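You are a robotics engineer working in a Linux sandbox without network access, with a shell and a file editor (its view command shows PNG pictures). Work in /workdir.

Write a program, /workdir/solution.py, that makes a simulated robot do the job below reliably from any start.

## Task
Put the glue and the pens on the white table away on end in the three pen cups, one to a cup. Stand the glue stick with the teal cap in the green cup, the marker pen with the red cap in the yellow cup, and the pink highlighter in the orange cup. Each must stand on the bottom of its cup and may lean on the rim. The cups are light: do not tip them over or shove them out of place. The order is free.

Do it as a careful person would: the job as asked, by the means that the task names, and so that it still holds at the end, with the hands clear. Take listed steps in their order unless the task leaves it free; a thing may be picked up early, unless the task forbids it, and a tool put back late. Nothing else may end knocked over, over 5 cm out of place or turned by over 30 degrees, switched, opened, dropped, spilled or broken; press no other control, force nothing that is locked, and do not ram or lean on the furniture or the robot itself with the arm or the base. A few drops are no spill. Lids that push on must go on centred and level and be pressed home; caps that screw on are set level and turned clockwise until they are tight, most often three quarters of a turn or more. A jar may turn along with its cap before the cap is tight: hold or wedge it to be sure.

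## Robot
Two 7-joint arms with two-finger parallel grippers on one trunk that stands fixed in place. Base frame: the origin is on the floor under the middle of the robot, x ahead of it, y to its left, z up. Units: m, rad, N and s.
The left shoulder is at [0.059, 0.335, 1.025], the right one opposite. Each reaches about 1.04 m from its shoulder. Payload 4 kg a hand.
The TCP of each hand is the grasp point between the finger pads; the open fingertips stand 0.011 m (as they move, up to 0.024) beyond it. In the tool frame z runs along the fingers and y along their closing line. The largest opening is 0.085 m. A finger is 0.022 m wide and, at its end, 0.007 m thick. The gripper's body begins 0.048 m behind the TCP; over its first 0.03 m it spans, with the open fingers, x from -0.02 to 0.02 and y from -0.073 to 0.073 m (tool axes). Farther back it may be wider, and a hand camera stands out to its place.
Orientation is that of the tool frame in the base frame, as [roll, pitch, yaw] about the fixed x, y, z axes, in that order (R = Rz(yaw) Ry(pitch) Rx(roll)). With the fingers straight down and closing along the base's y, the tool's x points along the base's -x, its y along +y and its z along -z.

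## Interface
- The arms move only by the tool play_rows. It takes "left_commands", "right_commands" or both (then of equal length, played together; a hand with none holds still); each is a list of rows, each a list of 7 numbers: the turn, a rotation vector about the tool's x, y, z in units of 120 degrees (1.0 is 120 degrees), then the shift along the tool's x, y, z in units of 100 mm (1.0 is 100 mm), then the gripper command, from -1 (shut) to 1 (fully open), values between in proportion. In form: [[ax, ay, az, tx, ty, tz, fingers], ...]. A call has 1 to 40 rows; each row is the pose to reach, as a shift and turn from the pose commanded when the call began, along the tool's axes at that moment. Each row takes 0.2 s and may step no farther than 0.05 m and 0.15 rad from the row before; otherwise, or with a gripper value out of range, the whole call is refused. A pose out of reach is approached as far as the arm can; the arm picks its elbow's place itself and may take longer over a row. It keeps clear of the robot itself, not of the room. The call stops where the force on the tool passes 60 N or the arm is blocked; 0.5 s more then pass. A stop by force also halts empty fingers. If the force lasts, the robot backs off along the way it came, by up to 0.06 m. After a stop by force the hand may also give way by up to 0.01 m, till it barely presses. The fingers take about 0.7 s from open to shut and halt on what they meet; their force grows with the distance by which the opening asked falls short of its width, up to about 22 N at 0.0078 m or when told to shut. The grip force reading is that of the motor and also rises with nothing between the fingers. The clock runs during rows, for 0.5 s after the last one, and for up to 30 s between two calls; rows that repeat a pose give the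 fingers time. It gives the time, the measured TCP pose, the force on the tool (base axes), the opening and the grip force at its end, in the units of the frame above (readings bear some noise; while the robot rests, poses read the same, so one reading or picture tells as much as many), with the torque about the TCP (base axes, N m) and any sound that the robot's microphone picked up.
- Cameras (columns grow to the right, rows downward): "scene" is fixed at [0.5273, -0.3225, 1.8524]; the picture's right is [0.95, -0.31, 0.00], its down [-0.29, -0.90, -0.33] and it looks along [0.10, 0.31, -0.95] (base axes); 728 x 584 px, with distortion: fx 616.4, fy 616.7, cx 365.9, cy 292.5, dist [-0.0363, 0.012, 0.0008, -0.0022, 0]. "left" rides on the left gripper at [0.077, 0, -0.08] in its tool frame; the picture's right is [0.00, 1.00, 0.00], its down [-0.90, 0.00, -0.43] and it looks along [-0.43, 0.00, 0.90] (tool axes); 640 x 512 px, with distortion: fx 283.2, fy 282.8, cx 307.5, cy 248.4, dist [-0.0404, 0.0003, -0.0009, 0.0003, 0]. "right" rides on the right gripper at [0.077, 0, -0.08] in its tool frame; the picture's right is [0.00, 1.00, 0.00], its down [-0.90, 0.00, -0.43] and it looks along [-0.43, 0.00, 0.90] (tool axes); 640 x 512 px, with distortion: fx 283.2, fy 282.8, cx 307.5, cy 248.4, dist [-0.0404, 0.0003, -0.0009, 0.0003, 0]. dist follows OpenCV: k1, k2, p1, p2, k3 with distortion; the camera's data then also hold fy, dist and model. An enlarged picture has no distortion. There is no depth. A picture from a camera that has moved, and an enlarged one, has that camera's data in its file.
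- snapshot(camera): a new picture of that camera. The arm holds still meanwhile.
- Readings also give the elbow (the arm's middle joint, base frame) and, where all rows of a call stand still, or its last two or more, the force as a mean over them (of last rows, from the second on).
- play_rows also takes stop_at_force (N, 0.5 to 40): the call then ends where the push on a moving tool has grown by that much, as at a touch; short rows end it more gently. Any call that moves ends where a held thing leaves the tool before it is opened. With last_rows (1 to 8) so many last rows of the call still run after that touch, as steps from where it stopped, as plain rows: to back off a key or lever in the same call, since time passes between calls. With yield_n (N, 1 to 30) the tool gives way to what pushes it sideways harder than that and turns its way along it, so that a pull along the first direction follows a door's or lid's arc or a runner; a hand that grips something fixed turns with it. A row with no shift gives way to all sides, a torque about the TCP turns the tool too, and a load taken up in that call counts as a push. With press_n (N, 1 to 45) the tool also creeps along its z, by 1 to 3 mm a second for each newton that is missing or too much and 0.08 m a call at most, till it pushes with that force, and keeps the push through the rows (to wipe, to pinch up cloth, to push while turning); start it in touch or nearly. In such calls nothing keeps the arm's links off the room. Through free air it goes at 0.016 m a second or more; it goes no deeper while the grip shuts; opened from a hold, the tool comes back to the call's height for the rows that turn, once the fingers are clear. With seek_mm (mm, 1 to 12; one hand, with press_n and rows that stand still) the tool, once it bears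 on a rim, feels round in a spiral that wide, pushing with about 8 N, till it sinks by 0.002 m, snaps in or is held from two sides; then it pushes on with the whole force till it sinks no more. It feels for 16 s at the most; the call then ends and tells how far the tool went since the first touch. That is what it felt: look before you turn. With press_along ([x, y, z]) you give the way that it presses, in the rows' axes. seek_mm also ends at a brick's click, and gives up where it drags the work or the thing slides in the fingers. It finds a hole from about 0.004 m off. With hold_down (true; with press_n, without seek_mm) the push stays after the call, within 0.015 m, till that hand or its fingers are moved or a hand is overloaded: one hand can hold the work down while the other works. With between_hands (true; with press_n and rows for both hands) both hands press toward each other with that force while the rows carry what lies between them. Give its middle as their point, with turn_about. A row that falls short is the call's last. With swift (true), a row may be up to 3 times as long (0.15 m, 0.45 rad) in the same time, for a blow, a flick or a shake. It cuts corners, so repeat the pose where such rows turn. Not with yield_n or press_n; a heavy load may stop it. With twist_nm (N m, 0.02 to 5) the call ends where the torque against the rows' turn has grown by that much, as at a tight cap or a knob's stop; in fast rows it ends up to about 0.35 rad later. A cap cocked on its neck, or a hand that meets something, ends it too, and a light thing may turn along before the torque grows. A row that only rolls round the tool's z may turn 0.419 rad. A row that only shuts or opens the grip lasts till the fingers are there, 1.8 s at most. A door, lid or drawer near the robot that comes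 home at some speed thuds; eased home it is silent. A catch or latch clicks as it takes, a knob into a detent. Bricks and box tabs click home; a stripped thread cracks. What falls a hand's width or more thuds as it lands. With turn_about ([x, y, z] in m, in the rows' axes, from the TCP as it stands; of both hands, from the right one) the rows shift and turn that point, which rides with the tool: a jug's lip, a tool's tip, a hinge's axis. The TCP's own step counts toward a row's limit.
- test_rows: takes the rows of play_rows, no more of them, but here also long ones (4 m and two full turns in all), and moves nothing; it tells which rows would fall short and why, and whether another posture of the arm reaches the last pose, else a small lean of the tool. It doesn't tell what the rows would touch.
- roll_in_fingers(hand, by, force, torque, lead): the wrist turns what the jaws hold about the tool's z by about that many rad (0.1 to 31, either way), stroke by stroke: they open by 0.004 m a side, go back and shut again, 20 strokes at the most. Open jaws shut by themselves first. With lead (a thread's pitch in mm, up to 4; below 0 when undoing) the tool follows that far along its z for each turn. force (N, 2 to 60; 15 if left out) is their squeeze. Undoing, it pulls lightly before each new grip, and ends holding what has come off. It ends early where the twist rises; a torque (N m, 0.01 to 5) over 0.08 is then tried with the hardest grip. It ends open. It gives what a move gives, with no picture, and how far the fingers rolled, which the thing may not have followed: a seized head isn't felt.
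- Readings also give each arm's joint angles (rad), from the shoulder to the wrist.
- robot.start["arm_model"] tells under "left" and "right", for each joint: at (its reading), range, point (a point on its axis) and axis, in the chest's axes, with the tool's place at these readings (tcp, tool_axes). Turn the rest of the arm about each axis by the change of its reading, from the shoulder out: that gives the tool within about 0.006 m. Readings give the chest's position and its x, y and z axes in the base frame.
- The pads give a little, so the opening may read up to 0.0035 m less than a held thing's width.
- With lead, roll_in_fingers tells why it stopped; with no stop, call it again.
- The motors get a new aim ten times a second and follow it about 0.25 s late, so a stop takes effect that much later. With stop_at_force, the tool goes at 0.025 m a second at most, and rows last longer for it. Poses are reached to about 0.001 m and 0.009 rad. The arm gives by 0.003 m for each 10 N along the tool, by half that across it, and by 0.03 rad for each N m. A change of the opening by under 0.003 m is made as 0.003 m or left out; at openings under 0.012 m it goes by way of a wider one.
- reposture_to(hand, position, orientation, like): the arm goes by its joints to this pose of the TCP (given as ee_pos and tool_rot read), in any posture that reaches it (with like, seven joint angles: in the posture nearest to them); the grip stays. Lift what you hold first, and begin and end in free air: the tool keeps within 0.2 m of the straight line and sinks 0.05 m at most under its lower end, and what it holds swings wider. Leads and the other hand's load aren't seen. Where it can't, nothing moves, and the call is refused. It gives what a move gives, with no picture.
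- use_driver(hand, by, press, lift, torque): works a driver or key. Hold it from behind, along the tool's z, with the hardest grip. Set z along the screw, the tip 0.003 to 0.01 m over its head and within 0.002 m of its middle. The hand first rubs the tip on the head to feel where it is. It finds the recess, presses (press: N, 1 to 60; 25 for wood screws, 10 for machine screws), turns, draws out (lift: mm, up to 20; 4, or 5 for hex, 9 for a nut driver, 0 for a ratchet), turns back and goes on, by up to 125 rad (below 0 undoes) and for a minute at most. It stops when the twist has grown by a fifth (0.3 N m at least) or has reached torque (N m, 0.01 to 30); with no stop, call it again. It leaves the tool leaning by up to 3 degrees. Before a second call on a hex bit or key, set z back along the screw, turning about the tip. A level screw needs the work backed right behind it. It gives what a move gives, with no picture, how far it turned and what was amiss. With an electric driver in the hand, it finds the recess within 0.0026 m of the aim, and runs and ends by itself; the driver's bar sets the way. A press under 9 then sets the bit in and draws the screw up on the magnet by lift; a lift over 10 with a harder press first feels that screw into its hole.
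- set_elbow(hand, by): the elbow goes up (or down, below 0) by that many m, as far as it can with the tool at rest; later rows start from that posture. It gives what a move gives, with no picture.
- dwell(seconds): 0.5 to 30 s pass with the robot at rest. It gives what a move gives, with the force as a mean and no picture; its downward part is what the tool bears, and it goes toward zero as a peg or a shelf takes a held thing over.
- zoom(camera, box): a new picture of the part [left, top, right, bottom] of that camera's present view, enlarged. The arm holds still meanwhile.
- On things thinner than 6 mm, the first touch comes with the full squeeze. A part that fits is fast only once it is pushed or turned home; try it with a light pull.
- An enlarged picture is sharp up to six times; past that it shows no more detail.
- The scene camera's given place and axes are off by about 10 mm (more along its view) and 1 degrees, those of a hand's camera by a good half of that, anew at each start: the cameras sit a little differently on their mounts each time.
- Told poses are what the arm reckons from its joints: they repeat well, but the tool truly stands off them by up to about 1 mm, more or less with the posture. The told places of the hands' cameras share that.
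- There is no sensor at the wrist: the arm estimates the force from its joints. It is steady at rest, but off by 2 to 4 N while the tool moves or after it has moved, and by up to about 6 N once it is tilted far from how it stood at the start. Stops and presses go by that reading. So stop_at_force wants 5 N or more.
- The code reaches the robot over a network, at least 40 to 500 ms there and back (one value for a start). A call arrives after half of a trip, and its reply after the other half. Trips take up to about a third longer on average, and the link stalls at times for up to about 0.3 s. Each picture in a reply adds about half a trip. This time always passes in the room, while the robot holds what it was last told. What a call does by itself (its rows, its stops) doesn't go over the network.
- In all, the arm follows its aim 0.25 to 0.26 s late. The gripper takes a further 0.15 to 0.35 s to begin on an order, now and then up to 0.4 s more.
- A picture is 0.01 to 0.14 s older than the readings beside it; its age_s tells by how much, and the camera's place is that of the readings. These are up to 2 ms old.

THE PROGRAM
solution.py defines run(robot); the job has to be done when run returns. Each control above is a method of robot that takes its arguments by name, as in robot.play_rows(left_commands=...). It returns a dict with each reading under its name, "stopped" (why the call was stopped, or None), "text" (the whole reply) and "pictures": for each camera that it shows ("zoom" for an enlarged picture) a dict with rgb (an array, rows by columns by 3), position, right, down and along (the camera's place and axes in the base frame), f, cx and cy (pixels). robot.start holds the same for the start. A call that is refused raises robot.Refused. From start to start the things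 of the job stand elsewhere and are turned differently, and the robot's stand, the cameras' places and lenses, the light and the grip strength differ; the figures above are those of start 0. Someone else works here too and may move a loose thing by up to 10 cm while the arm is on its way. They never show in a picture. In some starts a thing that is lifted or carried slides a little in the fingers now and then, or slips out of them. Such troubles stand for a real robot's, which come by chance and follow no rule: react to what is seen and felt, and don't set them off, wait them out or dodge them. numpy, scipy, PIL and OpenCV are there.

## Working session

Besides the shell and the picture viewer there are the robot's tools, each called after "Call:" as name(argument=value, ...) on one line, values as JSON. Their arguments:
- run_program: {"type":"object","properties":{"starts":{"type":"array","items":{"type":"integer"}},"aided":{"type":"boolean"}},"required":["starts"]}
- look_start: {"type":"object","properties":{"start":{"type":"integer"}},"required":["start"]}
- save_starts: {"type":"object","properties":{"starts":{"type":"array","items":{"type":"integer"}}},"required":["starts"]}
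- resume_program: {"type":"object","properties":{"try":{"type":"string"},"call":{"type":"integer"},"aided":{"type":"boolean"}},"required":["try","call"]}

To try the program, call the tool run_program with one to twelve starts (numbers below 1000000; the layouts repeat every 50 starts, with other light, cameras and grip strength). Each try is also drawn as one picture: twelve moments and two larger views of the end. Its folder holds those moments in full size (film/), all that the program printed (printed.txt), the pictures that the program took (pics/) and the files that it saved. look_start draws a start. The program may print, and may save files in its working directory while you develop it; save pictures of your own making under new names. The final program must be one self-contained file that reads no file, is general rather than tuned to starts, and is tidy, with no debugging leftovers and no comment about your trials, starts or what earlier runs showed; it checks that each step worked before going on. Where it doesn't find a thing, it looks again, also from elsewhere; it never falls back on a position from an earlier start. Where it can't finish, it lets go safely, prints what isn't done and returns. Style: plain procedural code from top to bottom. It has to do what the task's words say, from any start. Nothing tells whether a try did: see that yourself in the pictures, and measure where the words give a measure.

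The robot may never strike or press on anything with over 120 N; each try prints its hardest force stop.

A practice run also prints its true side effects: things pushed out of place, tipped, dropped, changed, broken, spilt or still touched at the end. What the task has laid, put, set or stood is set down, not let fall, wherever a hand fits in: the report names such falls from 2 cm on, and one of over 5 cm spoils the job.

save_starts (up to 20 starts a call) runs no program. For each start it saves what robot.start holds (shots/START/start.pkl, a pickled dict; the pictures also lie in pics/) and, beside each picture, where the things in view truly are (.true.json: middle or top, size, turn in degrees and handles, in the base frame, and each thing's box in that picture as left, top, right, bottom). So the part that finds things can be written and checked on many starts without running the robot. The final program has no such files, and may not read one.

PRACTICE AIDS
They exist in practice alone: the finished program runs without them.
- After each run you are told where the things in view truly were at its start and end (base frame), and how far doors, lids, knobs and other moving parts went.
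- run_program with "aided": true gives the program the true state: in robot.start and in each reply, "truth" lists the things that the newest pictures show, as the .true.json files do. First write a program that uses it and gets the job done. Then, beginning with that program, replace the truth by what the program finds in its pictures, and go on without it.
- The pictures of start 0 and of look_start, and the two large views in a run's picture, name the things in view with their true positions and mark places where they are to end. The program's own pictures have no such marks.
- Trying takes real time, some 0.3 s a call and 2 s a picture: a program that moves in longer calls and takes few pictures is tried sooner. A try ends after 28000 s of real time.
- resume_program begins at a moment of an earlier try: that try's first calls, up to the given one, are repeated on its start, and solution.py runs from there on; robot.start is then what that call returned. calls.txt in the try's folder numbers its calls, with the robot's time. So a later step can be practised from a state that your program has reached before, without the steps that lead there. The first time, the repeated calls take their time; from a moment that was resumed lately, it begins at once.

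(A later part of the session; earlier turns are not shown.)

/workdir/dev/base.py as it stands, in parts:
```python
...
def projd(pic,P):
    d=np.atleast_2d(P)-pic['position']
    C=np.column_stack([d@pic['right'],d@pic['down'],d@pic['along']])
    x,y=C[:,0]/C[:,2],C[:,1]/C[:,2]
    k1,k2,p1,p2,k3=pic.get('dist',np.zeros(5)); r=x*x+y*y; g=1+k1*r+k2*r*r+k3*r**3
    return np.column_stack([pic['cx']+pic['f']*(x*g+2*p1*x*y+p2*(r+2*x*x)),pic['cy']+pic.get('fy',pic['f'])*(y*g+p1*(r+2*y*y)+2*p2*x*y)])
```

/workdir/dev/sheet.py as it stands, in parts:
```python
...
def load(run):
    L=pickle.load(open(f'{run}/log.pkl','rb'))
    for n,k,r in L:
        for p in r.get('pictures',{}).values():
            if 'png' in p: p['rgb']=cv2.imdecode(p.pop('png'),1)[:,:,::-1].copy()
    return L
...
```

```bash
cd /workdir && cat dev/p_move.py dev/x_aided.py dev/x_log.py dev/sheet.py dev/tplan.py dev/base.py
```

```text
# ---------------------------------------------------------------- moving

def tool_pose(world, hand):
    reading = world["reading"]
    return np.array(reading[hand + "_ee_pos"]), Rotation.from_euler("xyz", reading[hand + "_tool_rot"]).as_matrix()


def joint_angles(world, hand):
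    return np.array(world["reading"][hand + "_joint angles"])


def rows_for(world, hand, path, opening):
    pos, rot = tool_pose(world, hand)
    grip = float(np.clip(2 * opening / FULL_OPENING - 1, -1, 1))
    return [(turn_vector(rot.T @ r) / np.radians(120)).tolist() + (rot.T @ (p - pos) / 0.1).tolist() + [grip] for p, r in path]


def can_follow(world, hand, path):
    rows = rows_for(world, hand, path, world["opening"][hand])
    return "would fall short" not in world["robot"].test_rows(**{hand + "_commands": rows})["text"]


def move(world, hand, path, opening=None, step=0.03, **guard):
    """Takes the tool through the poses; gives the reason if it was stopped."""
    if opening is not None:
        world["opening"][hand] = opening
    (pos, rot), poses = tool_pose(world, hand), []
    for p, r in path:
        twist = turn_vector(rot.T @ r)
        count = max(1, int(np.ceil(max(np.linalg.norm(p - pos) / step, np.linalg.norm(twist) / 0.13))))
        poses += [(pos + (p - pos) * k / count, rot @ turn(twist * k / count)) for k in range(1, count + 1)]
        pos, rot = p, r
    for first in range(0, len(poses), 40):
        rows = rows_for(world, hand, poses[first:first + 40], world["opening"][hand])
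        world["reading"] = world["robot"].play_rows(**{hand + "_commands": rows}, **guard)
        if world["reading"]["stopped"]:
            return world["reading"]["stopped"]
    return None


def set_fingers(world, hand, opening):
    """Opens or shuts the fingers in place; gives the opening that they reach."""
    world["opening"][hand] = opening
    rows = rows_for(world, hand, [tool_pose(world, hand)] * 3, opening)
    world["reading"] = world["robot"].play_rows(**{hand + "_commands": rows})
    return world["reading"][hand + "_gripper_width"]


def overhead(world, hand, pos, rot):
    """A place in free air, above the given one and within easy reach."""
    wrist = np.append(pos[:2], FREE_HEIGHT) - WRIST_BACK * rot[:, 2] - world["arm"][hand]["point"][1]
    excess = np.linalg.norm(wrist[:2]) - np.sqrt(0.68 ** 2 - wrist[2] ** 2)
    return np.append(pos[:2] - max(excess, 0) * unit(wrist[:2]), FREE_HEIGHT)


def reposture(world, hand, pos, rot, joints):
    """Goes by the joints through free air; tells whether the arm got there."""
    try:
        world["reading"] = world["robot"].reposture_to(
            hand=hand, position=pos.tolist(), orientation=Rotation.from_matrix(rot).as_euler("xyz").tolist(), like=joints.tolist())
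    except world["robot"].Refused as refusal:
        print("the", hand, "arm found no way:", refusal)
        return False
    return np.linalg.norm(tool_pose(world, hand)[0] - pos) < 0.01

def truth_pose(things):
    pose={}; cups=sorted([t for t in things if t['name']=='pen cup'],key=lambda t:-t['centre'][1])
    for c,t in zip(CUPS,cups): pose[c]=(np.array(t['centre']),UP)
    for t in things:
        if t['name'] in JOBS: pose[t['name']]=(np.array(t['centre']),UP if t['name']=='glue stick' and abs(t['tilt'])<30 else heading(np.radians(t['yaw'])))
    return pose
def view(world,hand,lean,yaw,pos):
    z=np.sin(lean)*heading(np.array(yaw))-np.cos(lean)*UP; x=np.cos(lean)*heading(np.array(yaw))+np.sin(lean)*UP
    rot=np.column_stack([x,np.cross(z,x),z]); pos=np.array(pos)
    _,q,c=postures(world['arm'][hand],pos[None],rot[None])
    ok=reposture(world,hand,pos,rot,q[c.argmin()]); print('view',hand,ok,q[c.argmin()],world['reading']['time_s'])
def run(robot):
    st=robot.start
    world={'robot':robot,'reading':st,'arm':{h:arm_chain(st,h) for h in HANDS},'pose':truth_pose(st['truth']),'opening':{h:FULL_OPENING for h in HANDS}}
    world['edge']=(min(p[0][0] for p in world['pose'].values())-0.02,0)
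    def park(hand):
        s=1 if hand=='left' else -1
        view(world,hand,0.7,-0.5*s,[0.50,0.36*s,1.12])
    for hand,s in (('left',1),('right',-1)):
        view(world,hand,0.2,-1.2*s,[0.66,0.38*s,1.07]); robot.snapshot(camera=hand)
        view(world,hand,0.9,0.7*s,[0.60,0.05*s,1.04]); robot.snapshot(camera=hand)
        park(hand); robot.snapshot(camera=hand)
    def show(tag,name,hand):
        t=[t for t in robot.truth if t['name']==name]; p,r=tool_pose(world,hand)
        print(' ',tag,world['reading']['time_s'],'w',world['reading'][hand+'_gripper_width'],'q',joint_angles(world,hand)[4:],[(x['centre'],x['yaw'],x['tilt'],r.T@(np.array(x['centre'])-p)) for x in t])
    def update(name):
        for t in robot.truth:
            if t['name']==name: world['pose'][name]=truth_pose([t])[name]
            if t['name']=='pen cup':
                c=min(CUPS,key=lambda c:np.linalg.norm(world['pose'][c][0]-t['centre'])); world['pose'][c]=(np.array(t['centre']),UP)
    todo=list(JOBS); n=0
    while todo and n<7:
        n+=1; name=todo[0]
        robot.snapshot(camera='scene'); update(name)
        for pl in plan(world,name)[:4]:
            hand=pl['hand']; arm=world['arm'][hand]
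            pos,rot,hold,opening=grasp(name,world['pose'][name],pl['style'])
            print(name,hand,pl['cost'],pl['style'],pl['joints'])
            top=overhead(world,hand,pos,rot); hover=np.append(pos[:2],0.96)
            q,_=follow(arm,pl['joints'][None],np.linspace(hover,top,5)[None],np.tile(rot,(1,5,1,1)))
            if not reposture(world,hand,top,rot,q[0]): continue
            show('top',name,hand); print('   planned',q[0])
            way=next((w for w in pl['ways'][:4] if can_follow(world,hand,[(hover,rot),(pos,rot)]+list(zip(w[1],w[2])))),None)
            if way is not None: break
            print('no way', robot.log[-1][2]['text'])
        else:
            print('NO PLAN',name); todo=todo[1:]+todo[:1]; continue
        move(world,hand,[(hover,rot)],opening); robot.snapshot(camera=hand); show('hover',name,hand)
        old=world['pose'][name]; update(name)
        if np.linalg.norm(old[0]-world['pose'][name][0])>0.004: print('MOVED',old,world['pose'][name]); 
        pos,rot,hold,opening=grasp(name,world['pose'][name],pl['style'])
        move(world,hand,[(np.append(pos[:2],0.96),rot),(pos+0.015*UP,rot)]); robot.snapshot(camera=hand); show('low',name,hand)
        old=world['pose'][name]; update(name)
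        if np.linalg.norm(old[0]-world['pose'][name][0])>0.004 or not any(t['name']==name for t in robot.truth):
            print('MOVED',old,world['pose'][name]); move(world,hand,[(hover,rot),(top,rot)],FULL_OPENING); park(hand); continue
        move(world,hand,[(pos,rot)],step=0.005,stop_at_force=12); print('   err',tool_pose(world,hand)[0]-pos)
        set_fingers(world,hand,0); robot.snapshot(camera=hand); show('shut',name,hand); print('   expect',hold[0]-hold[1]*LENGTH[name]/2)
        ways=carries(world,hand,name,hold,pos,rot,joint_angles(world,hand))
        way=next((w for w in ways[:4] if can_follow(world,hand,list(zip(w[1],w[2])))),way)
        path=list(zip(way[1],way[2]))
        def lost():
            if world['reading'][hand+'_gripper_width']>0.008 and not world['reading']['stopped']: return False
            print('LOST',world['reading']['text'][:300]); p,r=tool_pose(world,hand); move(world,hand,[(p+0.05*UP,r),(overhead(world,hand,p,r),r)],FULL_OPENING); park(hand); return True
        move(world,hand,path[:2]); robot.snapshot(camera=hand); show('lifted',name,hand)
        if lost(): continue
        if 0: print('   predicted', follow(arm,joint_angles(world,hand)[None],way[1][None,2:-2],way[2][None,2:-2]))
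        move(world,hand,path[2:-2]); robot.snapshot(camera=hand); show('over',name,hand)
        if lost(): continue
        old=world['pose'][JOBS[name]][0]; robot.snapshot(camera='scene'); update('')
        end,r=path[-1]
        if np.linalg.norm(old-world['pose'][JOBS[name]][0])>0.004:
            d=world['pose'][JOBS[name]][0]-old; print('CUP MOVED',d); end=end+d; move(world,hand,[(path[-3][0]+d,r)])
        todo.pop(0)
        if world['reading'][hand+'_gripper_width']>0.008:
            move(world,hand,[(end+0.012*UP,r)],step=0.01); robot.snapshot(camera=hand); show('in',name,hand); print('    cups',[t['centre'] for t in robot.truth if t['name']=='pen cup'])
            move(world,hand,[(end-0.01*UP,r)],step=0.0015,stop_at_force=6); print('   touch at',tool_pose(world,hand)[0]-end); robot.snapshot(camera=hand); show('touch',name,hand)
        set_fingers(world,hand,2*RADIUS[name]+0.008)
        move(world,hand,[(end+0.11*UP,r)],step=0.02); robot.snapshot(camera=hand); show('after',name,hand)
        move(world,hand,[(overhead(world,hand,end,r),r)],FULL_OPENING)
        park(hand)
    robot.snapshot(camera='scene')

import pickle as _pickle
class _Spy:
    def __init__(s, robot):
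        s._r=robot; s.start=robot.start; s.Refused=robot.Refused; s.log=[('start',{},robot.start)]; s.truth=robot.start.get('truth')
    def __getattr__(s,n):
        def f(**k):
            r=getattr(s._r,n)(**k); s.log.append((n,k,r)); s.truth=r.get('truth')
            if r.get('stopped') or 'sound' in r['text'] : print('   [call %d %s stopped: %s %s]'%(len(s.log)-1,n,r.get('stopped'),[l for l in r['text'].split('\n') if 'sound' in l]))
            return r
        return f
_run=run
def run(robot):
    spy=_Spy(robot)
    np.set_printoptions(precision=4,suppress=True,linewidth=170)
    try: _run(spy)
    finally:
        for n,k,r in spy.log:
            for p in r.get('pictures',{}).values():
                p['png']=cv2.imencode('.jpg',p.pop('rgb')[:,:,::-1],[1,97,cv2.IMWRITE_JPEG_SAMPLING_FACTOR,cv2.IMWRITE_JPEG_SAMPLING_FACTOR_444])[1]
        _pickle.dump(spy.log,open('log.pkl','wb'))
import pickle,cv2,numpy as np,sys
def load(run):
    L=pickle.load(open(f'{run}/log.pkl','rb'))
    for n,k,r in L:
        for p in r.get('pictures',{}).values():
            if 'png' in p: p['rgb']=cv2.imdecode(p.pop('png'),1)[:,:,::-1].copy()
    return L
def sheet(ims,out,cols=4,w=480):
    h=int(w*0.8); T=[]
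    for lab,im in ims:
        im=cv2.resize(im[:,:,::-1],(w,h),interpolation=cv2.INTER_AREA); cv2.putText(im,lab,(4,16),0,0.55,(255,0,255),2); T.append(im)
    while len(T)%cols: T.append(T[0]*0)
    cv2.imwrite(out,np.vstack([np.hstack(T[i:i+cols]) for i in range(0,len(T),cols)]))
if __name__=='__main__':
    L=load(sys.argv[1]); ims=[(f'{i} {c}',p['rgb']) for i,(n,k,r) in enumerate(L) for c,p in r.get('pictures',{}).items()]
    print([l for l,_ in ims])
    if len(sys.argv)>2:
        sel=sys.argv[2:]
        if '-' in sel[0]: a,b=map(int,sel[0].split('-')); sel=[str(i) for i in range(a,b+1)]
        ims=[x for x in ims if x[0].split()[0] in sel]
    sheet(ims,'dev/v1.png',cols=4 if len(ims)>6 else 3 if len(ims)>4 else 2,w=440 if len(ims)>6 else 560)
import pickle, json, time, sys
exec(open('dev/p_head.py').read()+open('dev/p_plan.py').read())
np.set_printoptions(precision=2,suppress=True,linewidth=170)
def truth_pose(things):
    pose={}; cups=sorted([t for t in things if t['name']=='pen cup'],key=lambda t:-t['centre'][1])
    for c,t in zip(CUPS,cups): pose[c]=(np.array(t['centre']),UP)
    for t in things:
        if t['name'] in JOBS: pose[t['name']]=(np.array(t['centre']),UP if t['name']=='glue stick' else heading(np.radians(t['yaw'])))
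    return pose
EDGE={0:.595,1:.655,2:.655,3:.65,4:.675,5:.585,6:.655,7:.655,8:.655,9:.635,10:.615,11:.675,12:.625,13:.575,14:.645,15:.675,16:.695,17:.63,18:.645,19:.625}
if __name__=='__main__':
  for s in range(20):
    st=pickle.load(open(f'shots/{s}/start.pkl','rb'))
    world={'arm':{h:arm_chain(st,h) for h in HANDS},'pose':truth_pose(json.load(open(f'shots/{s}/pics/000_scene.true.json'))['things']),'edge':(EDGE[s],0)}
    for n in JOBS:
        t=time.time(); P=plan(world,n)
        if P: p=P[0]; print(s,n[:4],len(P),'%.1fs'%(time.time()-t),p['hand'],'%.1f'%p['cost'],p['style'][0],p['style'][2],np.degrees(p['style'][1::2]),p['joints'],len(p['ways']),'%.1f'%p['ways'][0][0])
        else: print(s,n,'NONE')
import pickle, time
import numpy as np, cv2
from scipy.spatial.transform import Rotation as Rot

def pose(st, hand):
    return np.array(st[hand+'_ee_pos']), Rot.from_euler('xyz', st[hand+'_tool_rot']).as_matrix()

def rows_to(st, hand, ways, grip, step=0.04, turn=0.13):
    p0,R0=pose(st,hand); p,R=p0,R0; rows=[]
    for p1,R1 in ways:
        v=Rot.from_matrix(R.T@R1).as_rotvec()
        n=max(1,int(np.ceil(max(np.linalg.norm(p1-p)/step,np.linalg.norm(v)/turn))))
        for i in range(1,n+1):
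            pi=p+(p1-p)*i/n; Ri=R@Rot.from_rotvec(v*i/n).as_matrix()
            rows.append([*(Rot.from_matrix(R0.T@Ri).as_rotvec()/np.radians(120)),*(R0.T@(pi-p0)/0.1),grip])
        p,R=np.array(p1),R1
    return [[float(x) for x in r] for r in rows]

def frame(z,x):
    z=np.array(z,float); z/=np.linalg.norm(z); x=np.array(x,float); x-=z*(x@z); x/=np.linalg.norm(x)
    return np.column_stack([x,np.cross(z,x),z])
def eul(R): return [float(a) for a in Rot.from_matrix(R).as_euler('xyz')]
def project(pic,P):
    d=np.atleast_2d(P)-pic['position']
    x=d@pic['right']/(d@pic['along']); y=d@pic['down']/(d@pic['along'])
    return np.column_stack([pic['cx']+pic['f']*x,pic['cy']+pic['f']*y])

def make_arm(st, hand):
    m=st['arm_model'][hand]; C=np.array(st['chest axes']).T; c=np.array(st['chest position'])
    return dict(at=np.array(m['at']),lo=np.array(m['range'])[:,0],hi=np.array(m['range'])[:,1],
        point=np.array(m['point'])@C.T+c, axis=np.array(m['axis'])@C.T/np.linalg.norm(m['axis'],axis=1)[:,None],
        tcp=C@np.array(m['tcp'])+c, axes=C@np.array(m['tool_axes']).T)
def fk(arm,q):
    q=np.atleast_2d(q); n=len(q); R=np.tile(np.eye(3),(n,1,1)); t=np.zeros((n,3)); P=[];A=[]
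    for j in range(7):
        a,p=arm['axis'][j],arm['point'][j]
        P.append(R@p+t); A.append(R@a)
        Rj=Rot.from_rotvec(np.outer(q[:,j]-arm['at'][j],a)).as_matrix()
        R=R@Rj; t=P[-1]-R@p
    return R@arm['tcp']+t, R@arm['axes'], np.stack(P,1), np.stack(A,1)
def ik(arm,q,p,R,steps=40):
    q=np.array(np.atleast_2d(q),float)
    for _ in range(steps):
        pp,RR,P,A=fk(arm,q)
        e=np.hstack([p-pp,0.3*Rot.from_matrix(R@RR.transpose(0,2,1)).as_rotvec()])
        J=np.concatenate([np.cross(A,pp[:,None]-P),0.3*A],2)
        dq=(J@np.linalg.solve(J.transpose(0,2,1)@J+1e-4*np.eye(6),e[...,None]))[...,0]
        dq*=np.minimum(1,0.4/np.abs(dq).max(1,keepdims=True).clip(1e-9))
        q=np.clip(q+dq,arm['lo']+0.03,arm['hi']-0.03)
    return q,np.linalg.norm(e,axis=1)
def solve(arm,p,R,q0):
    rng=np.random.default_rng(0)
    Q=np.array(q0)+rng.normal(size=(60,7))*[.3,.2,.3,.2,1,.5,2.5]
    Q,e=ik(arm,np.clip(Q,arm['lo'],arm['hi']),np.array(p),R)
    c=e*1000+np.abs(Q-q0)@[1,1,1,1,.3,.3,.1]+5*np.maximum(0,0.2-np.minimum(Q-arm['lo'],arm['hi']-Q)).sum(1)
    return Q[c.argmin()],e[c.argmin()]
def projd(pic,P):
    d=np.atleast_2d(P)-pic['position']
    C=np.column_stack([d@pic['right'],d@pic['down'],d@pic['along']])
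    x,y=C[:,0]/C[:,2],C[:,1]/C[:,2]
    k1,k2,p1,p2,k3=pic.get('dist',np.zeros(5)); r=x*x+y*y; g=1+k1*r+k2*r*r+k3*r**3
    return np.column_stack([pic['cx']+pic['f']*(x*g+2*p1*x*y+p2*(r+2*x*x)),pic['cy']+pic.get('fy',pic['f'])*(y*g+p1*(r+2*y*y)+2*p2*x*y)])
```

```bash
cd /workdir && python dev/sheet.py runs/005_start5 && cat shots/5/pics/000_scene.true.json | head -80
```

```text
['0 scene', '0 right', '0 left', '2 left', '3 left', '5 left', '7 right', '9 right', '11 right', '12 scene', '16 left', '18 left', '21 left', '24 left', '26 left', '27 scene', '29 left', '31 left', '34 left', '37 scene', '41 left', '43 left', '46 left', '49 left', '51 left', '52 scene', '54 left', '56 left', '59 left', '62 scene', '66 right', '68 right', '71 right', '74 right', '76 right', '77 scene', '79 right', '81 right', '84 right', '87 scene']
{"time_s": 0.0, "things": [{"name": "glue stick", "centre": [0.806, 0.262, 0.818], "size": [0.025, 0.024, 0.097], "yaw": -14.0, "tilt": 0, "foot_top_z": [0.77, 0.867], "box": [465, 199, 491, 236]}, {"name": "pen cup", "centre": [0.699, 0.445, 0.815], "size": [0.066, 0.066, 0.09], "yaw": 107.0, "tilt": 0, "foot_top_z": [0.77, 0.86], "box": [381, 96, 423, 158]}, {"name": "marker pen", "centre": [0.618, 0.036, 0.779], "size": [0.135, 0.02, 0.018], "yaw": -103.0, "tilt": 0, "foot_top_z": [0.77, 0.788], "box": [364, 324, 387, 409]}, {"name": "pen cup", "centre": [0.764, -0.014, 0.815], "size": [0.066, 0.066, 0.09], "yaw": 74.0, "tilt": 0, "foot_top_z": [0.77, 0.86], "box": [449, 358, 503, 412]}, {"name": "highlighter", "centre": [0.629, -0.157, 0.778], "size": [0.122, 0.017, 0.017], "yaw": 124.0, "tilt": 0, "foot_top_z": [0.77, 0.787], "box": [366, 456, 425, 529]}, {"name": "pen cup", "centre": [0.725, -0.141, 0.815], "size": [0.066, 0.066, 0.09], "yaw":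 69.0, "tilt": 0, "foot_top_z": [0.77, 0.86], "box": [434, 449, 490, 499]}]}
```

View /workdir/dev/v1.png

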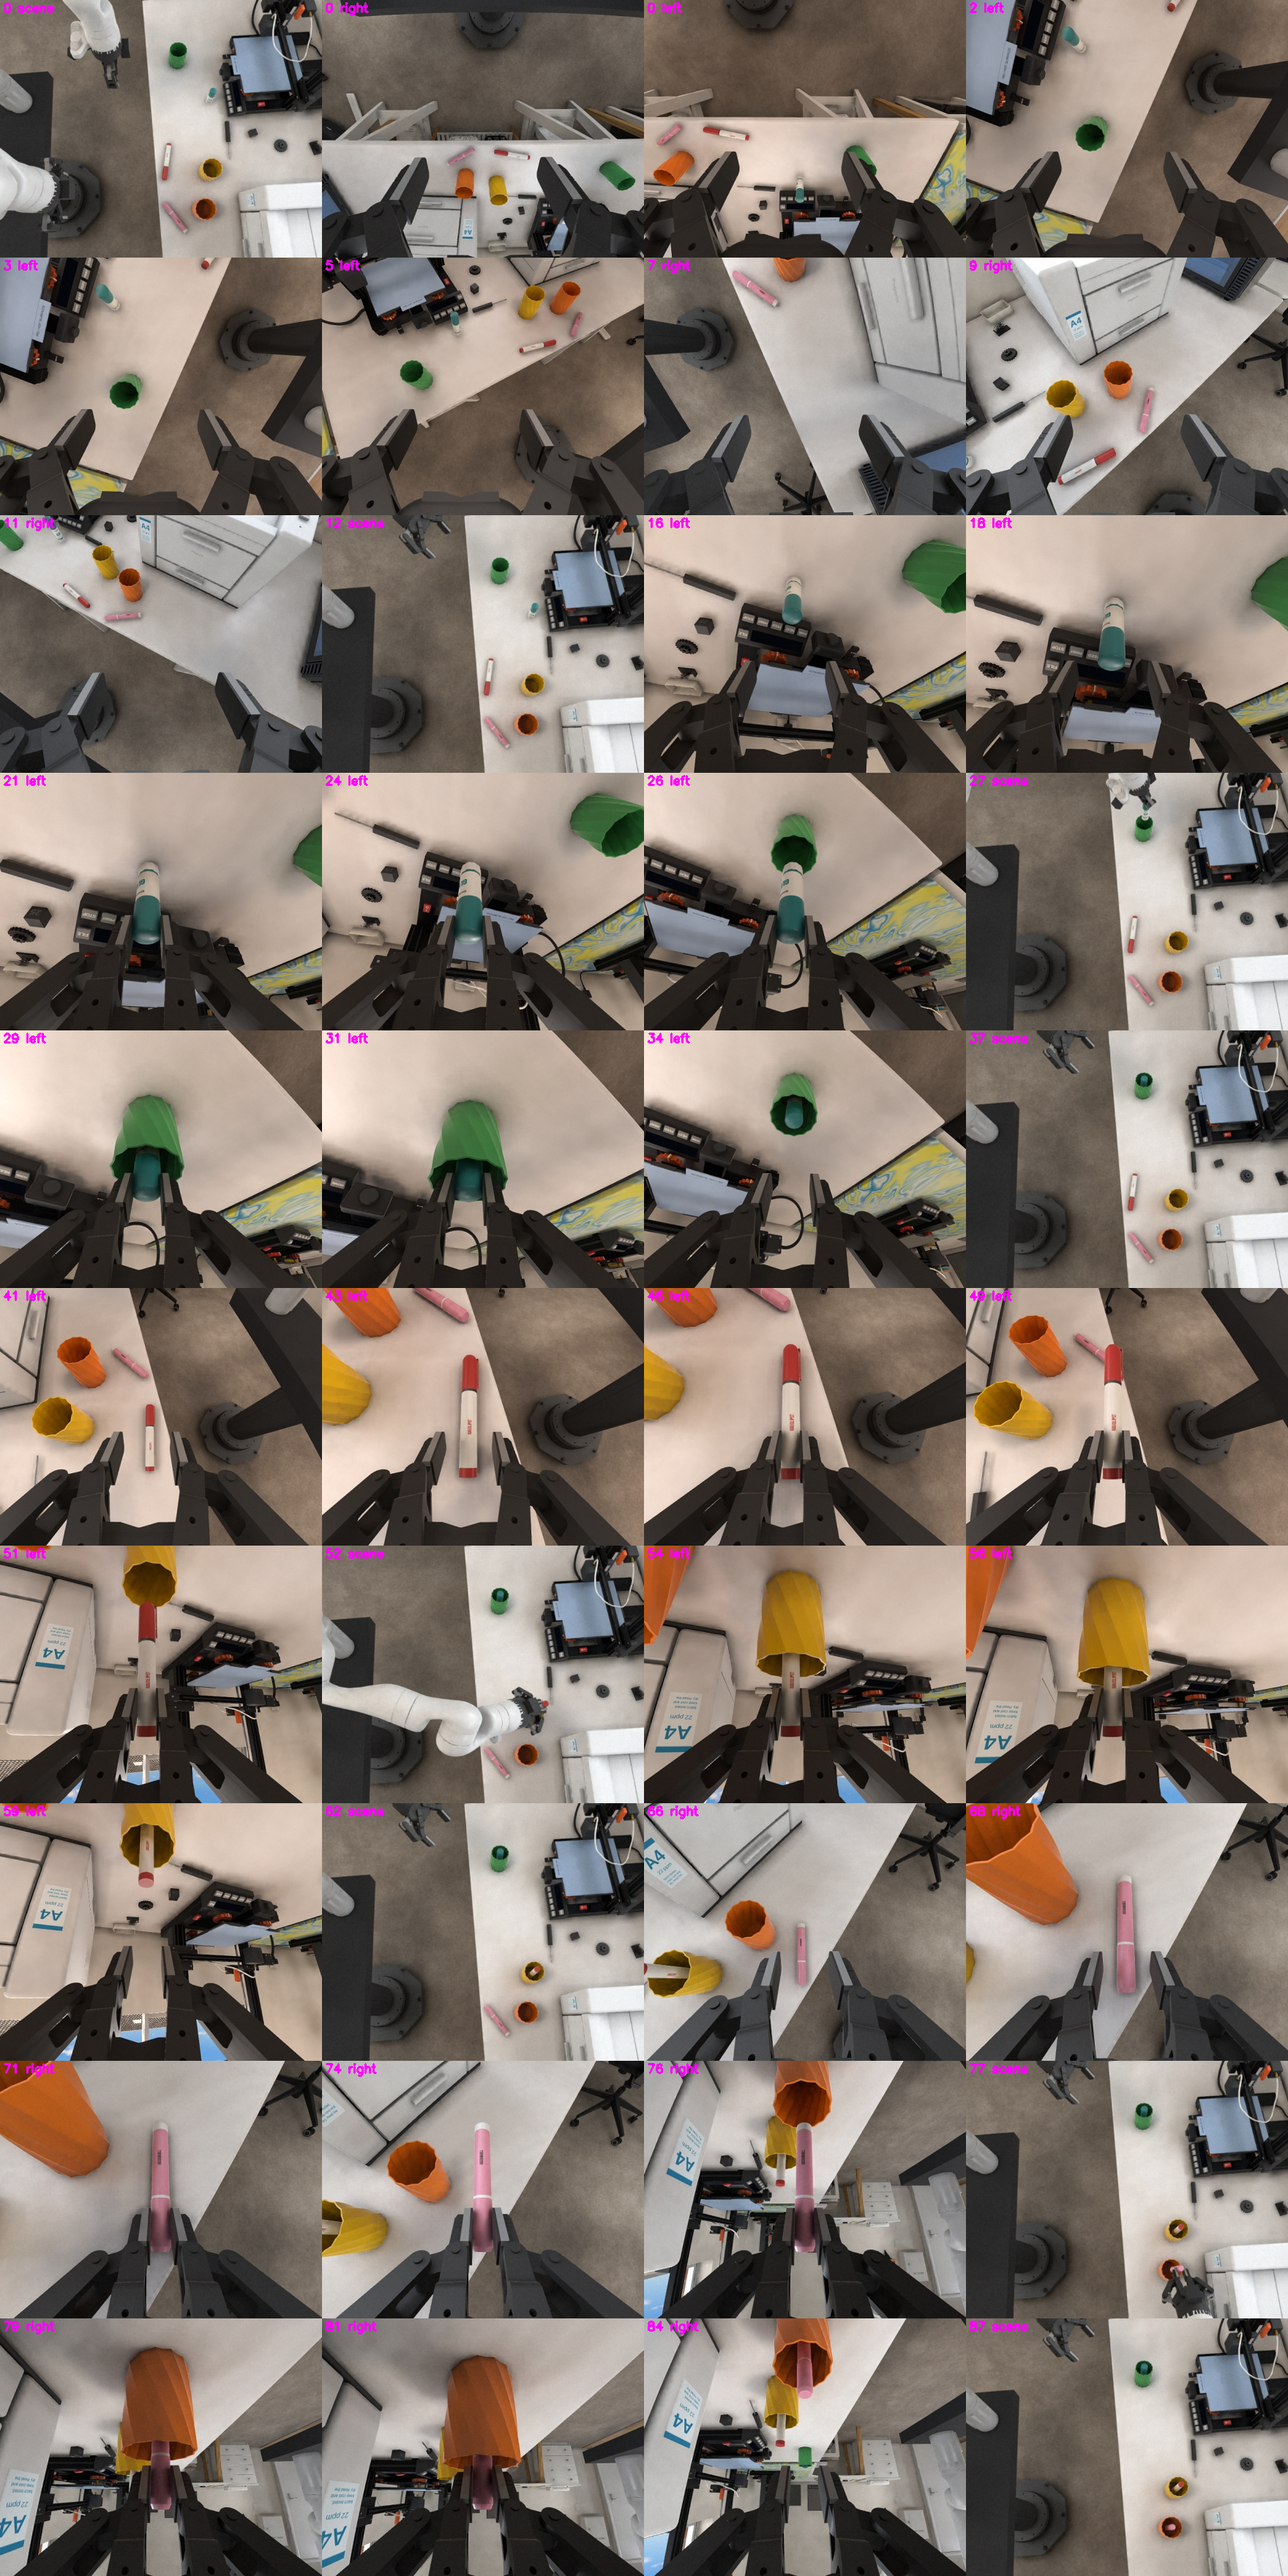

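```bash
cd /workdir && cat > dev/data.py <<'EOF'
import pickle, json, glob, os, sys, cv2, numpy as np
sys.path.insert(0,'/workdir/dev')
from sheet import load, sheet
def shots():
    for s in sorted(int(x) for x in os.listdir('/workdir/shots')):
        st=pickle.load(open(f'/workdir/shots/{s}/start.pkl','rb'))
        T=[]
        for c in ('scene','left','right'):
            for t in json.load(open(f'/workdir/shots/{s}/pics/000_{c}.true.json'))['things']:
                if not any(u['centre']==t['centre'] for u in T): T.append(t)
        yield s,st,T
RUNS=['runs/004_start0']+sorted(glob.glob('runs/005_start*'))
EOF
cat > dev/t4.py <<'EOF'
from data import *
np.set_printoptions(precision=3,suppress=True,linewidth=170)
def white(rgb):
    p=rgb[::4,::4].reshape(-1,3).astype(np.float32)
    p=p[p.min(1)>0.68*p.max(1)]
    v=p.min(1)
    return np.median(p[v>=0.8*np.percentile(v,97)],0)
for s,st,T in shots():
    print(s,[white(st['pictures'][c]['rgb']) for c in ('scene','left','right')],len(T))
print(st['pictures']['left'].keys())
for run in RUNS[:5]:
    L=load(run)
    for c in ('scene','left','right'):
        W=np.array([white(r['pictures'][c]['rgb']) for n,k,r in L if c in r.get('pictures',{})])
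        R=W/W[:,1:2]
        print(run,c,len(W),np.median(W,0),W[:,1].min(),W[:,1].max(),R.min(0),R.max(0))
EOF
PYTHONPATH=dev python dev/t4.py
```

```text
Traceback (most recent call last):
  File "/workdir/dev/t4.py", line 1, in <module>
    from data import *
  File "/workdir/dev/data.py", line 1, in <module>
    import pickle, json, glob, os, sys, cv2, numpy as np
ModuleNotFoundError: No module named 'cv2'
```

```bash
cd /workdir && echo $PYTHONPATH; python dev/t4.py
```

```text
0 [array([208., 206., 208.], dtype=float32), array([213., 221., 221.], dtype=float32), array([230., 221., 215.], dtype=float32)] 6
1 [array([235., 228., 229.], dtype=float32), array([216., 209., 205.], dtype=float32), array([188., 186., 191.], dtype=float32)] 6
2 [array([204., 205., 203.], dtype=float32), array([226., 219., 218.], dtype=float32), array([193., 186., 186.], dtype=float32)] 6
3 [array([212., 212., 218.], dtype=float32), array([255., 249., 241.], dtype=float32), array([202., 191., 189.], dtype=float32)] 6
4 [array([211., 209., 210.], dtype=float32), array([217., 218., 218.], dtype=float32), array([200., 206., 211.], dtype=float32)] 6
5 [array([212., 208., 204.], dtype=float32), array([208., 189., 176.], dtype=float32), array([182., 179., 177.], dtype=float32)] 6
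6 [array([215., 218., 226.], dtype=float32), array([198., 193., 192.], dtype=float32), array([245., 235., 234.], dtype=float32)] 6
7 [array([215., 218., 227.], dtype=float32), array([215., 204., 201.], dtype=float32), array([196., 182., 178.], dtype=float32)] 6
8 [array([221.5, 217. , 217. ], dtype=float32), array([233., 223., 218.], dtype=float32), array([221., 212., 211.], dtype=float32)] 6
9 [array([209., 204., 205.], dtype=float32), array([195., 187., 185.], dtype=float32), array([188., 182., 178.], dtype=float32)] 6
10 [array([222., 214., 216.], dtype=float32), array([254., 251., 248.], dtype=float32), array([251., 248., 246.], dtype=float32)] 6
11 [array([192., 188., 190.], dtype=float32), array([189., 188., 191.], dtype=float32), array([189., 185., 188.], dtype=float32)] 6
12 [array([216., 215., 215.], dtype=float32), array([213., 203., 199.], dtype=float32), array([201., 202., 205.], dtype=float32)] 6
13 [array([224., 217., 210.], dtype=float32), array([222., 220., 213.], dtype=float32), array([248., 236., 231.], dtype=float32)] 6
14 [array([202., 202., 204.], dtype=float32), array([214., 221., 226.], dtype=float32), array([245., 246., 245.], dtype=float32)] 6
15 [array([231., 228., 227.], dtype=float32), array([212., 208., 209.], dtype=float32), array([189., 188., 189.], dtype=float32)] 6
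16 [array([226., 222., 224.], dtype=float32), array([220., 221., 222.], dtype=float32), array([205., 199., 198.], dtype=float32)] 6
17 [array([222., 224., 227.], dtype=float32), array([234., 221., 211.], dtype=float32), array([206., 213., 215.], dtype=float32)] 6
18 [array([215., 206., 200.], dtype=float32), array([236., 226., 220.], dtype=float32), array([204. , 196.5, 196. ], dtype=float32)] 6
19 [array([223., 214., 210.], dtype=float32), array([232., 235., 235.], dtype=float32), array([204., 196., 189.], dtype=float32)] 6
dict_keys(['position', 'right', 'down', 'along', 'f', 'cx', 'cy', 'fy', 'dist', 'model', 'age_s', 'rgb'])
runs/004_start0 scene 8 [215.  212.5 213. ] 206.0 213.0 [1.009 1.    1.   ] [1.014 1.    1.01 ]
runs/004_start0 left 18 [208.5 216.5 218. ] 196.0 232.0 [0.952 1.    1.   ] [0.97 1.   1.01]
runs/004_start0 right 12 [218.5 208.5 201. ] 183.0 227.0 [1.034 1.    0.954] [1.069 1.    0.976]
runs/005_start1 scene 11 [236. 228. 230.] 228.0 231.0 [1.03 1.   1.  ] [1.035 1.    1.009]
runs/005_start1 left 12 [214.5 206.5 202.5] 193.0 231.0 [1.031 1.    0.975] [1.045 1.    0.986]
runs/005_start1 right 12 [211.5 209.  213.5] 186.0 222.0 [1.005 1.    1.009] [1.026 1.    1.027]
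runs/005_start11 scene 8 [194.5 193.  195.5] 188.0 194.0 [1.005 1.    1.01 ] [1.021 1.    1.021]
runs/005_start11 left 20 [183.5 183.5 187. ] 152.0 209.0 [0.989 1.    1.006] [1.018 1.    1.034]
runs/005_start11 right 12 [204.5 199.5 199.5] 178.0 234.0 [1.017 1.    0.996] [1.027 1.    1.017]
runs/005_start16 scene 8 [226. 222. 224.] 219.0 225.0 [1.018 1.    1.009] [1.023 1.    1.014]
runs/005_start16 left 12 [203.  200.5 199.5] 180.0 221.0 [0.995 1.    0.99 ] [1.016 1.    1.005]
runs/005_start16 right 20 [216.  211.5 210.5] 188.0 249.0 [0.988 1.    0.979] [1.059 1.    1.012]
runs/005_start3 scene 10 [211.  211.5 217. ] 210.0 212.0 [0.995 1.    1.024] [1.    1.    1.029]
runs/005_start3 left 12 [231.  215.  209.5] 200.0 248.0 [1.024 1.    0.97 ] [1.081 1.    0.978]
runs/005_start3 right 27 [202. 191. 190.] 175.0 230.0 [1.038 1.    0.984] [1.068 1.    0.995]
```

```bash
cd /workdir && cat > dev/t5.py <<'EOF'
from data import *
from base import projd
np.set_printoptions(precision=3,suppress=True,linewidth=170)
def white(rgb):
    p=rgb[::4,::4].reshape(-1,3).astype(np.float32)
    p=p[p.min(1)>0.68*p.max(1)]
    v=p.min(1)
    return np.median(p[v>=0.8*np.percentile(v,97)],0)
H={k:np.zeros((256,360)) for k in ('cup','glue stick','marker pen','highlighter','rest')}
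def add(pic,T):
    hsv=cv2.cvtColor(cv2.GaussianBlur(pic['rgb'],(3,3),0).astype(np.float32)/white(pic['rgb']),cv2.COLOR_RGB2HSV)
    anym=np.zeros(hsv.shape[:2],np.uint8)
    for t in T:
        c=np.array(t['centre']); a=np.radians(t['yaw']); 
        if t['name'] in('pen cup','glue stick'): ax=np.array([0,0,1.]); L=t['size'][2]; r=t['size'][0]/2
        else: ax=np.array([np.cos(a),np.sin(a),0]); L=t['size'][0]; r=.009
        if t['name']!='pen cup' and (c[2]>0.83 or (t['name']!='glue stick' and c[2]>.79)): r=0.03
        P=np.array([c+ax*s*L/2+(r+.003)*np.array(d) for s in(-1,1) for d in [(1,0,0),(-1,0,0),(0,1,0),(0,-1,0),(0,0,1),(0,0,-1),(.7,.7,0),(.7,-.7,0),(-.7,.7,0),(-.7,-.7,0)]])
        if ((P-pic['position'])@pic['along']).min()<0.03: continue
        m=np.zeros(hsv.shape[:2],np.uint8); cv2.fillConvexPoly(m,cv2.convexHull(projd(pic,P).clip(-2000,2000).astype(np.int32)),1)
        m=cv2.dilate(m,np.ones((9,9))); anym|=m
        q=hsv[(m>0)&(hsv[...,2]>0.12)]
        h=np.histogram2d(q[:,1]*255,(q[:,0]+60)%360,[np.arange(257),np.arange(361)])[0]
        H['cup' if t['name']=='pen cup' else t['name']]+=h/max(1,len(q))
    q=hsv[(cv2.dilate(anym,np.ones((31,31)))==0)&(hsv[...,2]>0.12)]
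    H['rest']+=np.histogram2d(q[:,1]*255,(q[:,0]+60)%360,[np.arange(257),np.arange(361)])[0]/len(q)
for s,st,T in shots():
    for c in ('left','right'): add(st['pictures'][c],T)
for run in RUNS:
    for n,k,r in load(run)[:20]:
        for c,p in r.get('pictures',{}).items():
            if c!='scene': add(p,r['truth'])
out=[]
for k,h in H.items():
    g=np.log10(cv2.GaussianBlur(h,(3,3),0)+1e-9); g=((g+4.2)/3.2).clip(0,1)[::-1]
    im=cv2.applyColorMap((g*255).astype(np.uint8),cv2.COLORMAP_INFERNO); im=cv2.resize(im,None,fx=2.4,fy=1.6)
    for d in range(0,360,20): cv2.line(im,(int(d*2.4),0),(int(d*2.4),410),(80,80,80)); cv2.putText(im,str(d-60),(int(d*2.4),400),0,0.4,(0,255,0))
    for s in range(1,10): y=int(409*(1-s/10)); cv2.line(im,(0,y),(900,y),(80,80,80)); cv2.putText(im,str(s/10),(830,y),0,0.4,(0,255,0))
    cv2.putText(im,k,(650,20),0,0.7,(255,255,255),2); out.append(im)
out.append(out[0]*0)
cv2.imwrite('dev/v1.png',np.vstack([np.hstack(out[i:i+2]) for i in (0,2,4)]))
EOF
python dev/t5.py
```

```text
Traceback (most recent call last):
  File "/workdir/dev/t5.py", line 32, in <module>
    if c!='scene': add(p,r['truth'])
                   ~~~^^^^^^^^^^^^^^
  File "/workdir/dev/t5.py", line 14, in add
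    c=np.array(t['centre']); a=np.radians(t['yaw']);
                                          ~^^^^^^^
KeyError: 'yaw'
```

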